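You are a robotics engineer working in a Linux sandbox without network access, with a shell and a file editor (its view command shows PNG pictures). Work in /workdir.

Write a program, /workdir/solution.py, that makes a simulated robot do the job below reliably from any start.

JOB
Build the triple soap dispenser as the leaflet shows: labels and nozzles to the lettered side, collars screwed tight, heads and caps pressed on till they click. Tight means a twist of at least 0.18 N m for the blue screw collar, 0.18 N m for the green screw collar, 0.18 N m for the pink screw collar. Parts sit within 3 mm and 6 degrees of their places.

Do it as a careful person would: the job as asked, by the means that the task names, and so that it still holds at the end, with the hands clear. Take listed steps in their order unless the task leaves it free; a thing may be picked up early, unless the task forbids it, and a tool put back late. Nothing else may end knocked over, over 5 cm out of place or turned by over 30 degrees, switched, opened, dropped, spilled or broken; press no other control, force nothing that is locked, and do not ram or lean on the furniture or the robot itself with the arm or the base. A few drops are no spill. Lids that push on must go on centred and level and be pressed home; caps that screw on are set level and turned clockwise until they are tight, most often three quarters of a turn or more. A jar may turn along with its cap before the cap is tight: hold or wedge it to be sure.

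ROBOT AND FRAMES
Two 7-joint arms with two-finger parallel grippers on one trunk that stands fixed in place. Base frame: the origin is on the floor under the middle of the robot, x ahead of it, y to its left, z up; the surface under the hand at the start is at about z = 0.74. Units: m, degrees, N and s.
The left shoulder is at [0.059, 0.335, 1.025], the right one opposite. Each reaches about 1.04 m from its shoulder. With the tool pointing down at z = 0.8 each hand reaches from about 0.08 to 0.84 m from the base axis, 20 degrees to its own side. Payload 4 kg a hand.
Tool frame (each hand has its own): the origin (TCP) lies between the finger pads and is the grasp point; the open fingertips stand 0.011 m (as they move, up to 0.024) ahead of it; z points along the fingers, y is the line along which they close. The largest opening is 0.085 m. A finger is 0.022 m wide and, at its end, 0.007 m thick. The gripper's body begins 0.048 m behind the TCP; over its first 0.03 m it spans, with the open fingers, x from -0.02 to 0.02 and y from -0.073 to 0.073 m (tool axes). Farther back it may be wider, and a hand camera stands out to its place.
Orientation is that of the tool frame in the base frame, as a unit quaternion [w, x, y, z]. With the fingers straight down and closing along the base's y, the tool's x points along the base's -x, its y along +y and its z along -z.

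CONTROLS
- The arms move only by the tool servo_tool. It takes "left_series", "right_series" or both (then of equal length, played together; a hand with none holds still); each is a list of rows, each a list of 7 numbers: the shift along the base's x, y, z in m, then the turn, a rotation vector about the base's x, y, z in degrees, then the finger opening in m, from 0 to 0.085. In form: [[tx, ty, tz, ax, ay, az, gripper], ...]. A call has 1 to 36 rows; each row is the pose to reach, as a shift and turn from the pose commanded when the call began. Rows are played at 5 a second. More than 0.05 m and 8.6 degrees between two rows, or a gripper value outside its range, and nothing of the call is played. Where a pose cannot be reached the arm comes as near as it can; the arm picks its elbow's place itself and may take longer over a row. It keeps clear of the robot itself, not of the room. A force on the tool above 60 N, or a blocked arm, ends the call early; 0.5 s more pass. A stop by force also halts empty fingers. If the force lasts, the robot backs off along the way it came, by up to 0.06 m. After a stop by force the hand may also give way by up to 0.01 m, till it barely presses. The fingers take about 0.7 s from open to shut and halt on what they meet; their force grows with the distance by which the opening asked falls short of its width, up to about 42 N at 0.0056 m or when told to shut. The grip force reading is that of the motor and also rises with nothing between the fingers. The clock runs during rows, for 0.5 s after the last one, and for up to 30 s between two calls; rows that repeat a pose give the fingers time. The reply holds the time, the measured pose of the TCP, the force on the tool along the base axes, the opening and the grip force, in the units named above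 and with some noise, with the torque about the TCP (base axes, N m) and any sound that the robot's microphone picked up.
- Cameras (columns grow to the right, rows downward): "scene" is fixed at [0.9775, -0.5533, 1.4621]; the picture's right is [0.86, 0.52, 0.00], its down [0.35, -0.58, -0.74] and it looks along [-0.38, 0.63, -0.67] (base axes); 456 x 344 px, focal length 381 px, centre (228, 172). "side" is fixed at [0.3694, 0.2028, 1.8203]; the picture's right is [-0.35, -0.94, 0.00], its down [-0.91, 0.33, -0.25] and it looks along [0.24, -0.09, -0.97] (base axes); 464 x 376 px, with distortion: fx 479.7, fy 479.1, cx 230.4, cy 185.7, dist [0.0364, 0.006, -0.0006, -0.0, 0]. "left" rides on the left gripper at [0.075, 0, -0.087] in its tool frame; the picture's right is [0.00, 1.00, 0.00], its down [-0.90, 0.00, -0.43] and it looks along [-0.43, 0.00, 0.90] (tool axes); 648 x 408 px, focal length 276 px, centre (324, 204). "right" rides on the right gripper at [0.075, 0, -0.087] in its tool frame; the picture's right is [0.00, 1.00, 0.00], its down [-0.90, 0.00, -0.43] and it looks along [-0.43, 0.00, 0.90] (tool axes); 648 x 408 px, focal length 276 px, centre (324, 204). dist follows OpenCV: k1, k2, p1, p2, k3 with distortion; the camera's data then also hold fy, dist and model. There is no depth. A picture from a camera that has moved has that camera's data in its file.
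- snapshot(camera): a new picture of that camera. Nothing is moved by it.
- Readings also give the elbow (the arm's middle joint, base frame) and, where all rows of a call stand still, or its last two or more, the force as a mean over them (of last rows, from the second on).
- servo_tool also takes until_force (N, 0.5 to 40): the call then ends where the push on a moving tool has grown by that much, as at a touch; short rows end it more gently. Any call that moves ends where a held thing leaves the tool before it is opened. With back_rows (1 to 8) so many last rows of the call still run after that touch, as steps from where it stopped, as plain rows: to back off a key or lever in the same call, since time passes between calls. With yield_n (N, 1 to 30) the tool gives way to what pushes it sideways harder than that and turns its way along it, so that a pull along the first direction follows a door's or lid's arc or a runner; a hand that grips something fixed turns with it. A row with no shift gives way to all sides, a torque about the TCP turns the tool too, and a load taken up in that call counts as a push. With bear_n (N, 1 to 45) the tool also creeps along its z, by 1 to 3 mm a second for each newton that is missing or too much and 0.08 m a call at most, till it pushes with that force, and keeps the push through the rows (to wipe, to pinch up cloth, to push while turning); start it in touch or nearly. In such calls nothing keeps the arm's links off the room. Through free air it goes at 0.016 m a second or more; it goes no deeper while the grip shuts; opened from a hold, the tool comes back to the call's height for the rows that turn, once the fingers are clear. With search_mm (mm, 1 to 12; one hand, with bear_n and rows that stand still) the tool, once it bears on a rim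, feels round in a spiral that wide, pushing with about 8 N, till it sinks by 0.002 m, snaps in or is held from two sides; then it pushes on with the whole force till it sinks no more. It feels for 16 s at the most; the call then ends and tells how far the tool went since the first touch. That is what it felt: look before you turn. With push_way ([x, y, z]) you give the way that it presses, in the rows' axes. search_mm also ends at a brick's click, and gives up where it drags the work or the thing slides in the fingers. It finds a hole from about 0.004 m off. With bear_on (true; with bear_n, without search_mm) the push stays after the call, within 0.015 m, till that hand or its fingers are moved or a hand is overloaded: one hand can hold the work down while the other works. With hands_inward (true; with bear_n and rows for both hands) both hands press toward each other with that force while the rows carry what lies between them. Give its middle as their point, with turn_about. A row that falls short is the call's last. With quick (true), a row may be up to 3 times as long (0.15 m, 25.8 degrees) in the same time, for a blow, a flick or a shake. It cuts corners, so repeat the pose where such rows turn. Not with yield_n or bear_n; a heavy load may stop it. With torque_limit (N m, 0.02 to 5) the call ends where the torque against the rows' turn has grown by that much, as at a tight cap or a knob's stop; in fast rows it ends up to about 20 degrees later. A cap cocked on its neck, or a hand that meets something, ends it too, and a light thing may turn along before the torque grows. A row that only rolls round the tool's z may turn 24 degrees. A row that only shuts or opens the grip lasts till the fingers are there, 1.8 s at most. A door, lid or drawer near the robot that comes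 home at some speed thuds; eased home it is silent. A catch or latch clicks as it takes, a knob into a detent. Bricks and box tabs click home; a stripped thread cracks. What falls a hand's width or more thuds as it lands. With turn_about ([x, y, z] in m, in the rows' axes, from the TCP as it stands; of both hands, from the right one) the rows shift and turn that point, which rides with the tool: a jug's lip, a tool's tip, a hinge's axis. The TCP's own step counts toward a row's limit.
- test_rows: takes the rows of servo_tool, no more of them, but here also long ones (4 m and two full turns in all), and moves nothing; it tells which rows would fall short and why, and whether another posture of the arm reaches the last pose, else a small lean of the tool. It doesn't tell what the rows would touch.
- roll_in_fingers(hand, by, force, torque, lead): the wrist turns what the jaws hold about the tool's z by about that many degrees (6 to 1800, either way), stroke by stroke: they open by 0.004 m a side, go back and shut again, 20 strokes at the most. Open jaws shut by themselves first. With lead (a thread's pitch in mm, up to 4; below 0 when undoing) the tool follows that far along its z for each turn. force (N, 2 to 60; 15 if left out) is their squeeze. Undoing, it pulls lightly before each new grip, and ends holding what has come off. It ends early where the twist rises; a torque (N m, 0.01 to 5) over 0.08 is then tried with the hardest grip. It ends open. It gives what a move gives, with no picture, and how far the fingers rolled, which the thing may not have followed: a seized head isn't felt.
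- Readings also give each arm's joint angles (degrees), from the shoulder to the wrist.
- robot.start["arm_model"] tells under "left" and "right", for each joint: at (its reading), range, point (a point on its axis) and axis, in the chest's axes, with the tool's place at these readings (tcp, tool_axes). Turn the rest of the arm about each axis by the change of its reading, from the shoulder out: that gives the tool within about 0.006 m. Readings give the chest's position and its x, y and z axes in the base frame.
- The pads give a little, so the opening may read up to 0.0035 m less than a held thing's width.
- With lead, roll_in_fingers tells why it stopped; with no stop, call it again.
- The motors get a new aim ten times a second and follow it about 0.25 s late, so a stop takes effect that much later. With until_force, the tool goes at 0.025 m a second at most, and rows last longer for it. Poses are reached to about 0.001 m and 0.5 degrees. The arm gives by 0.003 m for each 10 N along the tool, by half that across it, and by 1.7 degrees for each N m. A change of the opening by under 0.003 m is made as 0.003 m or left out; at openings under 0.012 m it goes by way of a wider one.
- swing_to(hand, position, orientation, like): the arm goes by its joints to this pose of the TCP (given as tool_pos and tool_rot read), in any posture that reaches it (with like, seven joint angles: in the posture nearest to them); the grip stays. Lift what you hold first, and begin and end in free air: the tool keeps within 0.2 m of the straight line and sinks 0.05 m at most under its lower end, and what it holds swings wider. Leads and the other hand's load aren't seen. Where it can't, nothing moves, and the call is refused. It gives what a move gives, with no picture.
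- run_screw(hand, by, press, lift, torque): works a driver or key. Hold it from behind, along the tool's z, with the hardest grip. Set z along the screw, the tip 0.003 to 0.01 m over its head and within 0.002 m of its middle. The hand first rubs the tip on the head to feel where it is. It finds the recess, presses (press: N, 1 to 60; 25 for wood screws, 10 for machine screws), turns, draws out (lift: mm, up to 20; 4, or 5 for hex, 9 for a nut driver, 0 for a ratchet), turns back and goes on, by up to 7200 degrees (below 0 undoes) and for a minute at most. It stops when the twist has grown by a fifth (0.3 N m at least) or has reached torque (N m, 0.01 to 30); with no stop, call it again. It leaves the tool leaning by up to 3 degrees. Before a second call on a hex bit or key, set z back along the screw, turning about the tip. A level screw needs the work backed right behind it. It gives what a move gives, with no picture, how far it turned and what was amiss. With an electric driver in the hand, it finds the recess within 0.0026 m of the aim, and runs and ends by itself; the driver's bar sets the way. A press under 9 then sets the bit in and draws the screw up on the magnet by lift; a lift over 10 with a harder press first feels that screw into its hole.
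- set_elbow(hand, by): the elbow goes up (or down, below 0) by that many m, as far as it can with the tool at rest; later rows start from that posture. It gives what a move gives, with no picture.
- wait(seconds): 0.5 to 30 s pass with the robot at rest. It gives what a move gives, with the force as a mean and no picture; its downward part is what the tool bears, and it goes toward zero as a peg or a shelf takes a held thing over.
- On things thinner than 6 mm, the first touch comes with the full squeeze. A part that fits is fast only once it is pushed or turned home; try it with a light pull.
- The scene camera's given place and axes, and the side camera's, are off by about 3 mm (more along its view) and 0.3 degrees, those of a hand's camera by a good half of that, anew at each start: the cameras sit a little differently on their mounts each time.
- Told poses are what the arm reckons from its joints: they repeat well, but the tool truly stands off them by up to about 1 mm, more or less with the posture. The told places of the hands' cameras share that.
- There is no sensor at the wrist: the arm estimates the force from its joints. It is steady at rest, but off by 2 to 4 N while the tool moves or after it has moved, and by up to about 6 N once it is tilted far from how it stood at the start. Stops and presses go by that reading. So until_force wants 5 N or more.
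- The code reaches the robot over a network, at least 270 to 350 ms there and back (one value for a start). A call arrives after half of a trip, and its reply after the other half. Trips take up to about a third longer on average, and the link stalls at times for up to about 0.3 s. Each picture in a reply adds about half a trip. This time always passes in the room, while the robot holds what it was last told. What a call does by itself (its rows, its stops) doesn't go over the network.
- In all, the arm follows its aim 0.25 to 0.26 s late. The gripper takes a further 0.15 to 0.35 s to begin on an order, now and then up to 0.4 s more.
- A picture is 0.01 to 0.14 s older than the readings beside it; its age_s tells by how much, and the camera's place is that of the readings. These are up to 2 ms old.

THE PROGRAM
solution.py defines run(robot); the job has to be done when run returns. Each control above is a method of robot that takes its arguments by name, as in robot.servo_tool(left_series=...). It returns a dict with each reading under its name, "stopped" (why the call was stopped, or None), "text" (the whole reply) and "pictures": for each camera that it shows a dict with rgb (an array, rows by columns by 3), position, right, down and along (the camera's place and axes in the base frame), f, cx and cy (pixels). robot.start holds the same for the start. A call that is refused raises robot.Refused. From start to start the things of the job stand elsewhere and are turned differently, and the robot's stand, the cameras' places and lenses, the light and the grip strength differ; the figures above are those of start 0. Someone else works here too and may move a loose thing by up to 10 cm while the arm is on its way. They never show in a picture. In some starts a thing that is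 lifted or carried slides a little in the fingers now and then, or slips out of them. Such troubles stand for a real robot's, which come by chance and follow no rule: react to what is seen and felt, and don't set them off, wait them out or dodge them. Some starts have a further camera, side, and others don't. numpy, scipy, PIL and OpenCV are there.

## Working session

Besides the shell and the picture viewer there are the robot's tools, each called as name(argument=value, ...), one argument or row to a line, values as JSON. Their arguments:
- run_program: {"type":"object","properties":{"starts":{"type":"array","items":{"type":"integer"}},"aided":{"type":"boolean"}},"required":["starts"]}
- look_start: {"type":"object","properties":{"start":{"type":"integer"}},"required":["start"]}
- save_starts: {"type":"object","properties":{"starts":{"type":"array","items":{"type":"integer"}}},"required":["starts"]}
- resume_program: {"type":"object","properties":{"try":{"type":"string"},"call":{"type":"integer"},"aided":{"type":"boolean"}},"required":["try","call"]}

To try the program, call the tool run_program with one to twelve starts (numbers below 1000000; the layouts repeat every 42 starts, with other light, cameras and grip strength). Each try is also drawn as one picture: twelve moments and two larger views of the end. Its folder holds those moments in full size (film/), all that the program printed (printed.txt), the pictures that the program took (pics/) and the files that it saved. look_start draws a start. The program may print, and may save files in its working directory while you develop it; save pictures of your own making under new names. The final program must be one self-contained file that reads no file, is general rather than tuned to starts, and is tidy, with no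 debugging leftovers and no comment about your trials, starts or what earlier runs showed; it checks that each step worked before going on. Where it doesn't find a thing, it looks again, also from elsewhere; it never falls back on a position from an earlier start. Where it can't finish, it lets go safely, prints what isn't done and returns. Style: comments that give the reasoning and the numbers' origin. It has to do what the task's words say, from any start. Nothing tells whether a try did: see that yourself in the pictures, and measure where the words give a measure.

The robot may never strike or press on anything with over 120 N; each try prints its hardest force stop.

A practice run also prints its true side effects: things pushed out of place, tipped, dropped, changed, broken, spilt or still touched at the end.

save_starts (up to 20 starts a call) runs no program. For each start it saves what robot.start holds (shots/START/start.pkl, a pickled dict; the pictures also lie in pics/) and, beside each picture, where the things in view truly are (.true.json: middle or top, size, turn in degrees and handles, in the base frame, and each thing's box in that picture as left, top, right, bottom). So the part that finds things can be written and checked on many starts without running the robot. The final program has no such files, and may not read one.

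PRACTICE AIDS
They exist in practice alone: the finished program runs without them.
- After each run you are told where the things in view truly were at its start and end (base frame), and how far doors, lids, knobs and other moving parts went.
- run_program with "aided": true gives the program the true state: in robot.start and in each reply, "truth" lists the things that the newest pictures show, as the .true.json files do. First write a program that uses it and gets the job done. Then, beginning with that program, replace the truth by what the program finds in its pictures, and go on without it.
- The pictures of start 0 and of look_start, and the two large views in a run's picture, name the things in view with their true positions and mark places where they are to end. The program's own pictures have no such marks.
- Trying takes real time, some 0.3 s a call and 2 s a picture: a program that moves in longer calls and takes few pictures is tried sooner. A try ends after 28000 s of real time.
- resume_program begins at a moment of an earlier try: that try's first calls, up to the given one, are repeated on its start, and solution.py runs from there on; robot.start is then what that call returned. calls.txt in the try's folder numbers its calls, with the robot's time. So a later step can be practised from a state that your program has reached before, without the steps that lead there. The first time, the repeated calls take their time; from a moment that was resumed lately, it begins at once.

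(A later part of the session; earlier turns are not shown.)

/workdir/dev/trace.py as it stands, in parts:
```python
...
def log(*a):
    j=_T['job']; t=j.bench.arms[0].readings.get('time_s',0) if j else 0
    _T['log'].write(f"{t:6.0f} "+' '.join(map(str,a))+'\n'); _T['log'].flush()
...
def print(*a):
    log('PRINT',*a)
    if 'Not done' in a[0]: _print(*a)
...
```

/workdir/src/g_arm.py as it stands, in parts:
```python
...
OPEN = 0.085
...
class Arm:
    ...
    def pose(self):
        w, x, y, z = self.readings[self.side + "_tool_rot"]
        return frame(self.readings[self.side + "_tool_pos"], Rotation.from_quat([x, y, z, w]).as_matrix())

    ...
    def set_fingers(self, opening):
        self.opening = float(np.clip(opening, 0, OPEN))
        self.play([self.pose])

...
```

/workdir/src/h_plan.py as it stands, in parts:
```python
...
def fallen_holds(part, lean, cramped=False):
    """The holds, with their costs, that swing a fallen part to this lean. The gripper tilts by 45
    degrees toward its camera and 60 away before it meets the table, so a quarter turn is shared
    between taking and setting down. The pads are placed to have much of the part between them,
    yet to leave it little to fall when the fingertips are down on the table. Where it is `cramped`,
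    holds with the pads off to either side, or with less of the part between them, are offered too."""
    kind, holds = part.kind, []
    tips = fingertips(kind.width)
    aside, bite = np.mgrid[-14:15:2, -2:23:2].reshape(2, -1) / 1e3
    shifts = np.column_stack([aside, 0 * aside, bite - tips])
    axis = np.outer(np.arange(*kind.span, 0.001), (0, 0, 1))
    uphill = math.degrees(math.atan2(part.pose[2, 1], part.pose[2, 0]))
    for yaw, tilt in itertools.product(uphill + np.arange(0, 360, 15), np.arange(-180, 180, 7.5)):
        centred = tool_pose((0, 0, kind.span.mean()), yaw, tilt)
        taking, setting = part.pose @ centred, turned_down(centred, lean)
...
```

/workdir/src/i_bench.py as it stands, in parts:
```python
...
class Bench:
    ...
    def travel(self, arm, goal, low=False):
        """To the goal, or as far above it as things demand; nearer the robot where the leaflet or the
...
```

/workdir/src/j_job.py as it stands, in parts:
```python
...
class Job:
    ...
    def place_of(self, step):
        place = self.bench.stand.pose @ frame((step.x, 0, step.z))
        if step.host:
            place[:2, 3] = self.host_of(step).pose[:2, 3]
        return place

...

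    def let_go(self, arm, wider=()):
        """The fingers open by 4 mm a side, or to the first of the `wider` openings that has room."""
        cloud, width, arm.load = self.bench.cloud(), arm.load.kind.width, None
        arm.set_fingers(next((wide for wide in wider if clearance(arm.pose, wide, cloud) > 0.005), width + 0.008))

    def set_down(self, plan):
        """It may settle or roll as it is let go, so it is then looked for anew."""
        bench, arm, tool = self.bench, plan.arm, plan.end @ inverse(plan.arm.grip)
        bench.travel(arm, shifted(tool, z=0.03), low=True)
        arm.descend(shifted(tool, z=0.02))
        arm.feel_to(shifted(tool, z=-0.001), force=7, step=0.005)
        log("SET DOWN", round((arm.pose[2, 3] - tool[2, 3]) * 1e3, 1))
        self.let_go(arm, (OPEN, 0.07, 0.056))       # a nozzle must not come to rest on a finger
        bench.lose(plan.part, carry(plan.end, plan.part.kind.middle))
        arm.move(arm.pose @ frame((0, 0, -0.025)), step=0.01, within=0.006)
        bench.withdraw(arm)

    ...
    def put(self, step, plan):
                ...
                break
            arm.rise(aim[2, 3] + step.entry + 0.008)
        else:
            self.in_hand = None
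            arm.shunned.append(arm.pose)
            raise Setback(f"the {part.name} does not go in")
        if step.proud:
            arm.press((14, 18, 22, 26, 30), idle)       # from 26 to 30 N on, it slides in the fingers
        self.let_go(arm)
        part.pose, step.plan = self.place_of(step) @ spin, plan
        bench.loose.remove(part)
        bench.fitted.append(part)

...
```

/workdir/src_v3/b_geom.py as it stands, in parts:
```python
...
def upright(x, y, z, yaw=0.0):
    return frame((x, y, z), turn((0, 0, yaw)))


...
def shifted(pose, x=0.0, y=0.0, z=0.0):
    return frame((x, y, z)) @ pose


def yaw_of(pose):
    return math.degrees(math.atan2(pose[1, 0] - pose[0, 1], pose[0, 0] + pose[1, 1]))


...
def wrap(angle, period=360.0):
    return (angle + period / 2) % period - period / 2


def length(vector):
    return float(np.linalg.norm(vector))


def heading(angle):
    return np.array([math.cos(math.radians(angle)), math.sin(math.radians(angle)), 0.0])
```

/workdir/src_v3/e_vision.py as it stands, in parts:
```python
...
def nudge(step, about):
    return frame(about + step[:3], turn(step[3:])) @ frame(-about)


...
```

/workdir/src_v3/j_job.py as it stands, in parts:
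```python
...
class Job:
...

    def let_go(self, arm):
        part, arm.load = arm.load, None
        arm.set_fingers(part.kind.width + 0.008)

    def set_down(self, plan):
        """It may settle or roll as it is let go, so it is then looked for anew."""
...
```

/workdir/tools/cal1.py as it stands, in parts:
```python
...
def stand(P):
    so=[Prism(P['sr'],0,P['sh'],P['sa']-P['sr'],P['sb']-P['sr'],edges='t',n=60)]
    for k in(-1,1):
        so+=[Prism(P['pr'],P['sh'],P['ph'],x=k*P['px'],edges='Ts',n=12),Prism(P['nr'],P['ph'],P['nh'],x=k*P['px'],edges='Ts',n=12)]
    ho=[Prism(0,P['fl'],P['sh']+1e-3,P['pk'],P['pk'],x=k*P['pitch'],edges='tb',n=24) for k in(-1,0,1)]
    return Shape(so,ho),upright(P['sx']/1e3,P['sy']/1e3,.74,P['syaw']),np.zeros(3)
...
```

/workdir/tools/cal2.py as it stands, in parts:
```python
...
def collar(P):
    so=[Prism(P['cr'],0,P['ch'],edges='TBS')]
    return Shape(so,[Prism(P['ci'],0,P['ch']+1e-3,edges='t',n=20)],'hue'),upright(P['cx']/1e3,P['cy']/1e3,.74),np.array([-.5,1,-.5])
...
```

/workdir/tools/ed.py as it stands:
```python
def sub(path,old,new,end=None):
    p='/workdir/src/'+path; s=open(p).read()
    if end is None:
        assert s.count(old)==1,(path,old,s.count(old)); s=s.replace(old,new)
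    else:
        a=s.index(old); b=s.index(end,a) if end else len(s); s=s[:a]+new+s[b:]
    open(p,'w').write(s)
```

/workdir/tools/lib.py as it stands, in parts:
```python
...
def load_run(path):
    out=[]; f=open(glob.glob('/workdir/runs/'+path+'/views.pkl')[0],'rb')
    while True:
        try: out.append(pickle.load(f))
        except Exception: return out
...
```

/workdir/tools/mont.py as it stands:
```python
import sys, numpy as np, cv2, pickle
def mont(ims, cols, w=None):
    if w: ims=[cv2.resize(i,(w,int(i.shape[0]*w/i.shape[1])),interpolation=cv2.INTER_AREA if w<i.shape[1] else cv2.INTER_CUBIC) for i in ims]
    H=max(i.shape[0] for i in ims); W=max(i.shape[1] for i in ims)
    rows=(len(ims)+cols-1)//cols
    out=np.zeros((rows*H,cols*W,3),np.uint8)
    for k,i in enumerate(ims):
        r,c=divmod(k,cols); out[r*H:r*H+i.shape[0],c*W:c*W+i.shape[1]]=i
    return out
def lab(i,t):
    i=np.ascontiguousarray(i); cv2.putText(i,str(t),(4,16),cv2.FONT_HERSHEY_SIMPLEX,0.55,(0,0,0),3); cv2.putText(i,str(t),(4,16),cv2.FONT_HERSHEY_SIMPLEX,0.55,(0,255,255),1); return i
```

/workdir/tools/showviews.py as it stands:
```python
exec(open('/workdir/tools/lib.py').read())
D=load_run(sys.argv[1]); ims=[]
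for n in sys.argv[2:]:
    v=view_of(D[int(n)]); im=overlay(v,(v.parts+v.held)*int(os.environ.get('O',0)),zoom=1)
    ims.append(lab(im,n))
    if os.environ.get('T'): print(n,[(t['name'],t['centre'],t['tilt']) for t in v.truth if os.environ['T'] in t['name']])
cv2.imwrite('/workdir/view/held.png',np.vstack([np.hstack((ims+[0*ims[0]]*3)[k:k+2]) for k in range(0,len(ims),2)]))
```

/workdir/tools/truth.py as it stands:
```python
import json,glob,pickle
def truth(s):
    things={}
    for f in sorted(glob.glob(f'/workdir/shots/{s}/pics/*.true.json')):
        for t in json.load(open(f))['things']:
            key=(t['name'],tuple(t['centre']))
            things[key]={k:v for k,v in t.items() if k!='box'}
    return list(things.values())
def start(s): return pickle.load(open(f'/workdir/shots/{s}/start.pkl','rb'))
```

```bash
cd /workdir; export OMP_NUM_THREADS=1; cat > tools/moved.py <<'E'
exec(open('/workdir/tools/lib.py').read())
D=load_run(sys.argv[1]); last=None
for d in D:
    t=[t for t in d['truth'] or [] if sys.argv[2] in t['name']]
    if t:
        c=np.array(t[0]['centre'])
        if last is not None and length(c-last[1])>0.002: print(last[0],'->',d['n'],last[1],c)
        last=(d['n'],c)
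E
python tools/moved.py 032_start116 stand; grep -E "DRAG|PRINT Setback: [^t]|PRINT Setback: the" runs/032_start116/log.txt
```

```text
23 -> 24 [0.542 0.091 0.796] [0.558 0.117 0.796]
  1031 DRAG pink head right 0 [0.321 0.057 0.747] [-0.   -0.06  0.  ]
```

```bash
cd /workdir; grep -n -A14 "# 23 " runs/032_start116/log.txt | cut -c1-150; export OMP_NUM_THREADS=1; O=1 python tools/showviews.py 032_start116 22 23 24 25
```

```text
90:   212 # 23 left look_at 
91-   212 travel 14 [0.908 0.906 0.903]  1
92-   218 # 24 left look_at 
93-   218 travel 15 [0.904 0.905 0.907]  1
94-   225   reply set_elbow ['hand', 'by'] ['left hand out of reach, approached as far as the arm can: row 1']
95-   225   posture left [42.8, 36.6, 24.3, 90.4, -39.7, 71.3, -50.2] [0.25, 0.1629, 1.3611]
96-   226 # 25 left look_at 
97-   226 blue head [(1.0, 0.82, 213, 0.7, 2), (0.61, 0.46, 249, 0.59, 106), (0.55, 0.41, 244, 0.55, 93), (0.55, 0.39, 230, 0.64, 93)]
98-   226 FOUND blue head [ 0.493 -0.157  0.753] 0
99-   226 TAKE green head right cost 0.4 tilt -10 -10 lean 0 0 roll 35 35
100-   237 travel 18 [1.02  0.949 0.905]  1
101-   242 # 26 right take 
102-   242 refit green head [-0.6 -0.4  0.4] 0.99 88
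103-   242 refit blue head [-0.9 -0.2 -0.4] 1.0 53
104-   249 # 27 right take 
```

View /workdir/view/held.png

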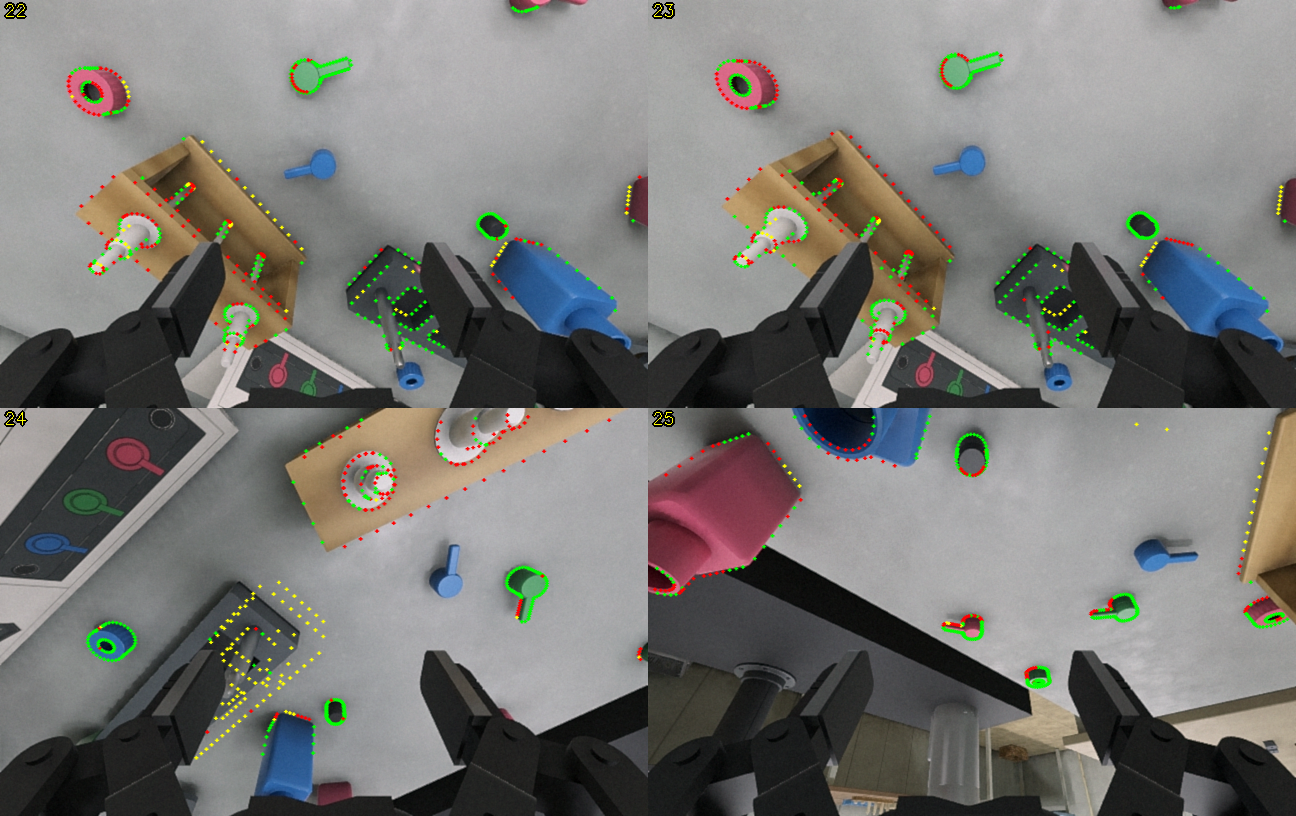

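```bash
cd /workdir; python - <<'E'
exec(open('/workdir/tools/ed.py').read())
sub('j_job.py','''    def let_go(self, arm, wider=()):''','''    def let_go(self, arm):
        part, arm.load = arm.load, None
        arm.set_fingers(part.kind.width + 0.008)

''',end='    def set_down(')
sub('j_job.py','''        self.let_go(arm, (OPEN, 0.07, 0.056))       # a nozzle must not come to rest on a finger
''','''        self.let_go(arm)
''')
sub('h_plan.py','''    holds with the pads off to either side, or with less of the part between them, are offered too."""''','''    holds with the pads off to either side, or with less of the part between them, are offered too.
    A head that falls more than 5 mm catches its nozzle on a finger and tumbles."""''')
E
cat > dev/standtest.py <<'E'
_S={}
def _fake(job,tag):
    b=job.bench; rng=_S.setdefault('rng',np.random.default_rng(int(b.stand.pose[0,3]*1e6)))
    if tag in _S or rng.random()<0.55: return False
    _S[tag]=1
    for _ in range(30):
        d=rng.uniform(0.02,0.1)*heading(rng.uniform(0,360)); 
        if d[0]<0.03: break
    yaw=rng.uniform(-15,15); m=nudge(np.array([*d,0,0,yaw]),b.stand.pose[:3,3]); _S['true']=b.stand.pose
    for p in b.fitted: p.pose=m@p.pose
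    log('FAKE',tag,np.round(d*1e3),round(yaw)); return True
_put=Job.put
def _newput(self,step,plan):
    b=self.bench
    if step.name not in _S:
        b.travel(plan.arm,shifted(plan.end@plan.hold,z=step.entry+0.05),low=True)
        if _fake(self,step.name):
            plan.end=self.place_of(step)@upright(0,0,0,yaw_of(plan.end)-yaw_of(_S['true'])); b.travel(plan.arm,shifted(plan.end@plan.hold,z=step.entry+0.05))
        _S[step.name]=1
    _put(self,step,plan)
Job.put=_newput
_fb=Bench.find_build
def _newfb(self):
    _fb(self); t=_S.get('true',self.stand.pose); log('REFOUND',np.round((self.stand.pose-t)[:2,3]*1e3,1),round(wrap(yaw_of(self.stand.pose)-yaw_of(t)),1))
Bench.find_build=_newfb
_stroke=Job.stroke
def _newstroke(self,arm,collar,holds,way):
    a,t=_stroke(self,arm,collar,holds,way)
    if collar.colour=='green' and way>0 and 'undo' not in _S:
        _S['n']=_S.get('n',0)+1
        if _S['n']==2: _S['undo']=1; log('FAKE jam'); return 10,0.5
    return a,t
Job.stroke=_newstroke
E
tools/build.sh dev/trace.py dev/standtest.py
```

```text
(no output)
```

run_program(
  starts=[124,125,126,127],
  aided=true,
)

```text
start 124: the program ran to its end; ended at 690 s after 381 calls; force stops 7, the hardest at 74 N; side effects: none; picture: runs/033_start124/film.png
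truly, at the start (base frame, m): dispenser stand middle [0.464, -0.02, 0.796], turned 33.0 degrees; blue dispenser bottle middle [0.652, 0.064, 0.796], turned -20.0 degrees; pump insert middle [0.441, -0.203, 0.812], turned -79.0 degrees; green dispenser bottle middle [0.565, 0.286, 0.796], turned -149.0 degrees; pump insert middle [0.451, -0.252, 0.812], turned -79.0 degrees; pink dispenser bottle middle [0.309, 0.259, 0.796], turned -114.0 degrees; pump insert middle [0.461, -0.301, 0.812], turned -79.0 degrees; yoke plate middle [0.399, 0.28, 0.758], turned -84.0 degrees; blue screw collar middle [0.645, -0.224, 0.749], turned -21.0 degrees; blue pump head middle [0.578, -0.453, 0.75], turned 169.0 degrees; green screw collar middle [0.696, -0.361, 0.749], turned 145.0 degrees; green pump head middle [0.372, -0.516, 0.75], turned -82.0 degrees; pink screw collar middle [0.651, -0.162, 0.749], turned -18.0 degrees; pink pump head middle [0.332, -0.176, 0.75], turned -150.0 degrees; lock cap middle [0.542, 0.213, 0.749], turned -36.0 degrees; lock cap middle [0.6, 0.157, 0.749], turned -21.0 degrees
truly, at the end (base frame, m): dispenser stand middle [0.537, 0.025, 0.796], turned 40.0 degrees; blue dispenser bottle middle [0.486, -0.018, 0.804], turned 40.0 degrees; pump insert middle [0.485, -0.019, 0.843], turned -68.0 degrees; green dispenser bottle middle [0.537, 0.025, 0.804], turned 40.0 degrees; pump insert middle [0.421, -0.077, 0.751], turned 23.0 degrees; pink dispenser bottle middle [0.589, 0.069, 0.804], turned 40.0 degrees; pump insert middle [0.461, -0.301, 0.812], turned -79.0 degrees; yoke plate middle [0.538, 0.025, 0.838], turned -140.0 degrees; blue screw collar middle [0.645, -0.224, 0.749], turned -21.0 degrees; blue pump head middle [0.578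, -0.453, 0.75], turned 169.0 degrees; green screw collar middle [0.696, -0.361, 0.749], turned 145.0 degrees; green pump head middle [0.372, -0.516, 0.75], turned -82.0 degrees; pink screw collar middle [0.651, -0.162, 0.749], turned -18.0 degrees; pink pump head middle [0.332, -0.176, 0.75], turned -150.0 degrees; lock cap middle [0.502, 0.116, 0.75], turned 129.0 degrees; lock cap middle [0.45, -0.048, 0.853], turned -176.0 degrees
Stopped, because it went wrong too often. Not done: green bottle's insert, pink bottle's insert, blue collar, green collar, pink collar, blue head, green head, pink head.
t 689.4 fitted 7

start 125: the program ran to its end; ended at 742 s after 414 calls; force stops 0; side effects: none; picture: runs/033_start125/film.png
truly, at the start (base frame, m): dispenser stand middle [0.57, -0.177, 0.796], turned -175.0 degrees; blue dispenser bottle middle [0.381, 0.116, 0.796], turned -125.0 degrees; pump insert middle [0.685, -0.375, 0.812], turned -103.0 degrees; green dispenser bottle middle [0.625, 0.379, 0.796], turned 136.0 degrees; pump insert middle [0.674, -0.424, 0.812], turned -103.0 degrees; pink dispenser bottle middle [0.492, 0.007, 0.796], turned 167.0 degrees; pump insert middle [0.662, -0.473, 0.812], turned -103.0 degrees; yoke plate middle [0.487, 0.218, 0.758], turned -103.0 degrees; blue screw collar middle [0.558, -0.299, 0.749], turned 56.0 degrees; blue pump head middle [0.329, -0.394, 0.75], turned 122.0 degrees; green screw collar middle [0.398, -0.166, 0.749], turned -7.0 degrees; green pump head middle [0.411, -0.359, 0.75], turned -63.0 degrees; pink screw collar middle [0.564, -0.501, 0.749], turned 19.0 degrees; pink pump head middle [0.536, -0.385, 0.75], turned 19.0 degrees; lock cap middle [0.329, 0.215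, 0.749], turned -116.0 degrees; lock cap middle [0.357, 0.013, 0.749], turned -116.0 degrees
truly, at the end (base frame, m): dispenser stand middle [0.667, -0.175, 0.796], turned 180.0 degrees; blue dispenser bottle middle [0.735, -0.174, 0.804], turned 180.0 degrees; pump insert middle [0.734, -0.174, 0.843], turned -86.0 degrees; green dispenser bottle middle [0.667, -0.175, 0.804], turned -180.0 degrees; pump insert middle [0.476, -0.218, 0.751], turned 12.0 degrees; pink dispenser bottle middle [0.599, -0.174, 0.804], turned 179.0 degrees; pump insert middle [0.662, -0.473, 0.812], turned -103.0 degrees; yoke plate middle [0.668, -0.175, 0.838], turned 180.0 degrees; blue screw collar middle [0.558, -0.299, 0.749], turned 56.0 degrees; blue pump head middle [0.329, -0.394, 0.75], turned 122.0 degrees; green screw collar middle [0.398, -0.166, 0.749], turned -7.0 degrees; green pump head middle [0.411, -0.359, 0.75], turned -63.0 degrees; pink screw collar middle [0.564, -0.501, 0.749], turned 19.0 degrees; pink pump head middle [0.536, -0.385, 0.75], turned 19.0 degrees; lock cap middle [0.553, -0.175, 0.851], turned -176.0 degrees; lock cap middle [0.781, -0.175, 0.851], turned -160.0 degrees
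Stopped, because it went wrong too often. Not done: green bottle's insert, pink bottle's insert, blue collar, green collar, pink collar, blue head, green head, pink head.
t 741.5 fitted 7

start 126: the program ran to its end; ended at 748 s after 391 calls; force stops 2, the hardest at 80 N; side effects: none; picture: runs/033_start126/film.png
truly, at the start (base frame, m): dispenser stand middle [0.639, 0.11, 0.796], turned -89.0 degrees; blue dispenser bottle middle [0.502, 0.462, 0.796], turned 18.0 degrees; pump insert middle [0.752, -0.226, 0.812], turned -125.0 degrees; green dispenser bottle middle [0.548, 0.288, 0.796], turned 78.0 degrees; pump insert middle [0.723, -0.267, 0.812], turned -125.0 degrees; pink dispenser bottle middle [0.544, 0.126, 0.796], turned 158.0 degrees; pump insert middle [0.695, -0.308, 0.812], turned -125.0 degrees; yoke plate middle [0.621, 0.394, 0.758], turned -92.0 degrees; blue screw collar middle [0.492, -0.102, 0.749], turned -97.0 degrees; blue pump head middle [0.535, 0.05, 0.75], turned 154.0 degrees; green screw collar middle [0.545, -0.338, 0.749], turned -135.0 degrees; green pump head middle [0.513, -0.196, 0.75], turned -102.0 degrees; pink screw collar middle [0.745, -0.067, 0.749], turned -17.0 degrees; pink pump head middle [0.616, -0.11, 0.75], turned -32.0 degrees; lock cap middle [0.799, 0.318, 0.749], turned 87.0 degrees; lock cap middle [0.778, 0.421, 0.749], turned 14.0 degrees
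truly, at the end (base frame, m): dispenser stand middle [0.672, 0.179, 0.796], turned -77.0 degrees; blue dispenser bottle middle [0.657, 0.245, 0.804], turned -77.0 degrees; pump insert middle [0.656, 0.244, 0.843], turned -60.0 degrees; green dispenser bottle middle [0.672, 0.179, 0.804], turned -77.0 degrees; pump insert middle [0.569, 0.044, 0.751], turned 23.0 degrees; pink dispenser bottle middle [0.688, 0.112, 0.804], turned -76.0 degrees; pump insert middle [0.695, -0.308, 0.812], turned -125.0 degrees; yoke plate middle [0.673, 0.179, 0.838], turned -77.0 degrees; blue screw collar middle [0.492, -0.102, 0.749], turned -97.0 degrees; blue pump head middle [0.523, 0.059, 0.75], turned 107.0 degrees; green screw collar middle [0.545, -0.338, 0.749], turned -135.0 degrees; green pump head middle [0.513, -0.196, 0.75], turned -102.0 degrees; pink screw collar middle [0.745, -0.067, 0.749], turned -17.0 degrees; pink pump head middle [0.616, -0.11, 0.75], turned -32.0 degrees; lock cap middle [0.698, 0.067, 0.853], turned 73.0 degrees; lock cap middle [0.646, 0.29, 0.853], turned 51.0 degrees
Stopped, because it went wrong too often. Not done: green bottle's insert, pink bottle's insert, blue collar, green collar, pink collar, blue head, green head, pink head.
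t 747.5 fitted 7

start 127: the program ran to its end; ended at 1081 s after 594 calls; force stops 4, the hardest at 80 N; side effects: none; picture: runs/033_start127/film.png
truly, at the start (base frame, m): dispenser stand middle [0.516, 0.01, 0.796], turned 103.0 degrees; blue dispenser bottle middle [0.339, 0.266, 0.796], turned -65.0 degrees; pump insert middle [0.545, -0.306, 0.812], turned -101.0 degrees; green dispenser bottle middle [0.62, 0.341, 0.796], turned 77.0 degrees; pump insert middle [0.536, -0.355, 0.812], turned -101.0 degrees; pink dispenser bottle middle [0.376, 0.145, 0.796], turned 87.0 degrees; pump insert middle [0.527, -0.404, 0.812], turned -101.0 degrees; yoke plate middle [0.475, 0.313, 0.758], turned -87.0 degrees; blue screw collar middle [0.42, -0.332, 0.749], turned -1.0 degrees; blue pump head middle [0.379, -0.109, 0.75], turned 65.0 degrees; green screw collar middle [0.398, -0.441, 0.749], turned -131.0 degrees; green pump head middle [0.381, -0.22, 0.75], turned -158.0 degrees; pink screw collar middle [0.468, -0.181, 0.749], turned 74.0 degrees; pink pump head middle [0.744, -0.217, 0.75], turned 67.0 degrees; lock cap middle [0.381, -0.05, 0.749], turned -108.0 degrees; lock cap middle [0.398, 0.438, 0.749], turned 123.0 degrees
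truly, at the end (base frame, m): dispenser stand middle [0.662, 0.017, 0.796], turned 122.0 degrees; blue dispenser bottle middle [0.698, -0.04, 0.804], turned 122.0 degrees; pump insert middle [0.545, 0.004, 0.751], turned -130.0 degrees; pink dispenser bottle middle [0.626, 0.075, 0.804], turned 122.0 degrees; pump insert middle [0.406, 0.019, 0.751], turned 158.0 degrees; yoke plate middle [0.663, 0.017, 0.838], turned -58.0 degrees; blue screw collar middle [0.42, -0.332, 0.749], turned -1.0 degrees; blue pump head middle [0.379, -0.109, 0.75], turned 65.0 degrees; green screw collar middle [0.398, -0.441, 0.749], turned -131.0 degrees; green pump head middle [0.381, -0.22, 0.75], turned -158.0 degrees; pink screw collar middle [0.468, -0.181, 0.749], turned 74.0 degrees; pink pump head middle [0.744, -0.217, 0.75], turned 67.0 degrees; lock cap middle [0.752, -0.028, 0.75], turned -69.0 degrees; lock cap middle [0.555, 0.162, 0.75], turned -92.0 degrees; yoke rest middle [0.475, 0.313, 0.747], turned -87.0 degrees; pump holder middle [0.536, -0.355, 0.785], turned -101.0 degrees
Stopped, because it went wrong too often. Not done: green bottle's insert, pink bottle's insert, blue collar, green collar, pink collar, blue head, green head, pink head.
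t 1080.8 fitted 7
```

```bash
cd /workdir; export OMP_NUM_THREADS=1; for s in 124 125 126 127; do echo == $s; python tools/moved.py 033_start$s stand; grep -E "FAKE|REFOUND|PRINT|Traceback|Error" runs/033_start$s/log.txt | cut -c1-120 | uniq -c -f1 | head -16; done
```

```text
== 124
      1    116 FAKE blue bottle [-51. -69.   0.] -3
      1    135 REFOUND [ 0.5 -1.2] -0.2
      1    135 PRINT Setback: the stand was not where it had been
      1    260 FAKE pink bottle [  1. -30.   0.] -11
      1    278 REFOUND [-0.1 -0.4] -0.0
      1    278 PRINT Setback: the stand was not where it had been
      1    342 FAKE yoke [-8. 87.  0.] 3
      1    358 REFOUND [-0.5  0.4] 0.1
      1    358 PRINT Setback: the stand was not where it had been
      1    583 FAKE green bottle's insert [-66.  61.   0.] 14
      2    588 PRINT Setback: need at least one array to concatenate
      1    604 PRINT Setback: stopped in row 13 (right hand): the arm was blocked (hand on something outside); the commanded pos
      1    610 PRINT Setback: stopped in row 6 (right hand): the arm was blocked (hand on something outside); the commanded pose
      1    615 PRINT Setback: stopped in row 5 (right hand): the arm was blocked (hand on something outside); the commanded pose
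      1    620 PRINT Setback: stopped in row 4 (right hand): the force on the tool passed its limit at 71 N (the readings are fr
      1    626 PRINT Setback: stopped in row 4 (right hand): the force on the tool passed its limit at 66 N (the readings are fr
== 125
      1    180 FAKE green bottle [-16.  17.   0.] 7
      1    200 REFOUND [-0.1 -0.3] 0.1
      1    200 PRINT Setback: the stand was not where it had been
      1    261 FAKE pink bottle [-65. -27.   0.] 15
      1    280 REFOUND [-0.2 -1.2] 0.1
      1    280 PRINT Setback: the stand was not where it had been
      1    390 FAKE left cap [ 11. -19.   0.] 4
      1    405 REFOUND [0.1 0.3] 0.1
      1    405 PRINT Setback: the stand was not where it had been
      1    466 FAKE right cap [ 18. -86.   0.] 9
      1    482 REFOUND [0.6 0.4] -0.1
      1    482 PRINT Setback: the stand was not where it had been
      1    538 FAKE blue bottle's insert [ -3. -20.   0.] 3
      1    553 REFOUND [-0.3  0.1] 0.1
      1    553 PRINT Setback: the stand was not where it had been
      1    606 FAKE green bottle's insert [ 14. -59.   0.] 3
== 126
      1    343 FAKE left cap [-18. -33.   0.] 13
      1    359 REFOUND [0.8 0.3] -0.0
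      1    359 PRINT Setback: the stand was not where it had been
      1    477 FAKE blue bottle's insert [-63. -30.   0.] -2
      1    489 REFOUND [-1.1 -0.2] 0.2
      1    489 PRINT Setback: the stand was not where it had been
      1    544 FAKE green bottle's insert [  3. -48.   0.] 7
      8    548 PRINT Setback: need at least one array to concatenate
      1    630 PRINT Setback: stopped in row 18 (right hand): the force on the tool passed its limit at 80 N (the readings are f
      1    638 PRINT Setback: stopped in row 2 (right hand): the force on the tool passed its limit at 68 N (the readings are fr
      6    652 PRINT Setback: something is in the way of the hand
      1    723 PRINT Stopped, because it went wrong too often. Not done: green bottle's insert, pink bottle's insert, blue colla
== 127
94 -> 95 [0.516 0.01  0.796] [0.662 0.017 0.796]
      1    138 FAKE blue bottle [-14.  31.   0.] 11
      1    156 REFOUND [-2.   8.3] -0.2
      1    156 PRINT Setback: the stand was not where it had been
      1    235 REFOUND [-0.4 -0. ] -0.1
      1    235 PRINT Setback: the stand was not where it had been
      1    299 FAKE green bottle [27.  4.  0.] -12
      1    319 REFOUND [0.1 0.1] -0.1
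      1    319 PRINT Setback: the stand was not where it had been
      1    383 FAKE pink bottle [-32. -82.   0.] -4
      1    402 REFOUND [ 0.3 -0.3] -0.1
      1    402 PRINT Setback: the stand was not where it had been
      1    508 PRINT Setback: the cap is not where it was
      1    622 FAKE right cap [-20.  14.   0.] 0
      1    637 REFOUND [ 0.4 -0.6] -0.1
      1    637 PRINT Setback: the stand was not where it had been
      1    752 FAKE green bottle's insert [-9. 73.  0.] 15
```

```bash
cd /workdir; grep -A26 "FAKE green bottle's insert" runs/033_start124/log.txt | cut -c1-250; grep -A22 "FAKE green bottle's insert" runs/033_start125/log.txt | cut -c1-170
```

```text
   583 FAKE green bottle's insert [-66.  61.   0.] 14
   583 travel 4 [1.02 1.02 1.02] back 8
   586 travel 2 [1.02 1.02 1.02]  1
   588 # 69 right put true-held [-0.9 -0.5 -0.3] tilt 0 yaw 0
   588 build [ 0.2 -3.   0.3] 0.04 356 [1.21 1.16 1.38]
   588 PRINT Setback: need at least one array to concatenate
   592 travel 8 [1.02  0.988 1.003]  1
   596 # 70 right put true-held [ 0.2 -0.7  0.1] tilt 0 yaw 0
   596 build [ 2.9  0.2 -0.3] 0.1 333 [0.21 0.23 0.18]
   596 PRINT Setback: need at least one array to concatenate
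   601 travel 18 [1.002 0.846 0.816]  1
   604   reply servo_tool [] ['heard: pop, pop', 'stopped in row 13 (right hand): the arm was blocked (hand on something outside); the commanded pose is now the measured one']
   604 PRINT Setback: stopped in row 13 (right hand): the arm was blocked (hand on something outside); the commanded pose is now the measured one
   608 travel 7 [0.882 0.868 0.821]  1
   610   reply servo_tool [] ['stopped in row 6 (right hand): the arm was blocked (hand on something outside); the commanded pose is now the measured one']
   610 PRINT Setback: stopped in row 6 (right hand): the arm was blocked (hand on something outside); the commanded pose is now the measured one
   613 travel 5 [0.895 0.865 0.829]  1
   615   reply servo_tool [] ['stopped in row 5 (right hand): the arm was blocked (hand on something outside); the commanded pose is now the measured one']
   615 PRINT Setback: stopped in row 5 (right hand): the arm was blocked (hand on something outside); the commanded pose is now the measured one
   619 travel 5 [0.895 0.868 0.816]  1
   620   reply servo_tool [] ['stopped in row 4 (right hand): the force on the tool passed its limit at 71 N (the readings are from after the stop); the commanded pose is now the me']
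   620 PRINT Setback: stopped in row 4 (right hand): the force on the tool passed its limit at 71 N (the readings are from after the stop); the commanded pose is now the measured one
   624 travel 4 [0.893 0.863 0.833]  1
   626   reply servo_tool [] ['stopped in row 4 (right hand): the force on the tool passed its limit at 66 N (the readings are from after the stop); the commanded pose is now the me']
   626 PRINT Setback: stopped in row 4 (right hand): the force on the tool passed its limit at 66 N (the readings are from after the stop); the commanded pose is now the measured one
   629 travel 4 [0.899 0.869 0.839]  1
   631   reply servo_tool [] ['stopped in row 4 (right hand): the force on the tool passed its limit at 69 N (the readings are from after the stop); the commanded pose is now the me']
   606 FAKE green bottle's insert [ 14. -59.   0.] 3
   606 travel 4 [1.02 1.02 1.02] back 8
   609 travel 2 [1.02 1.02 1.02]  1
   612 # 76 right put true-held [-0.  -0.5 -0.3] tilt 0 yaw 0
   612 build [ 1.6 -0.8  1.4] 0.05 367 [0.51 0.28 0.16]
   612 PRINT Setback: need at least one array to concatenate
   616 travel 8 [1.02  0.958 1.003]  1
   620 # 77 right put true-held [-0.   0.6 -0.1] tilt 0 yaw 0
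   620 build [-0.7 -3.7  0.9] 0.02 331 [0.64 0.36 0.23]
   620 PRINT Setback: need at least one array to concatenate
   625 travel 8 [1.003 0.958 1.003]  1
   629 # 78 right put true-held [0.6 0.5 0.3] tilt 0 yaw 0
   629 build [ 0.  -0.6  0.3] 0.05 359 [0.68 0.75 0.6 ]
   629 PRINT Setback: need at least one array to concatenate
   633 travel 8 [1.002 0.969 1.003]  1
   637 # 79 right put true-held [ 0.1 -0.3  0.7] tilt 0 yaw 0
   637 build [1.6 0.8 1.5] 0.09 361 [0.25 0.4  0.16]
   637 PRINT Setback: need at least one array to concatenate
   641 travel 8 [1.003 0.988 1.003]  1
   645 # 80 right put true-held [ 0.1  0.1 -0.2] tilt 0 yaw 0
   645 build [ 0.3 -0.  -0.8] 0.07 357 [0.25 0.32 0.15]
   645 PRINT Setback: need at least one array to concatenate
   650 travel 8 [1.003 0.988 1.003]  1
```

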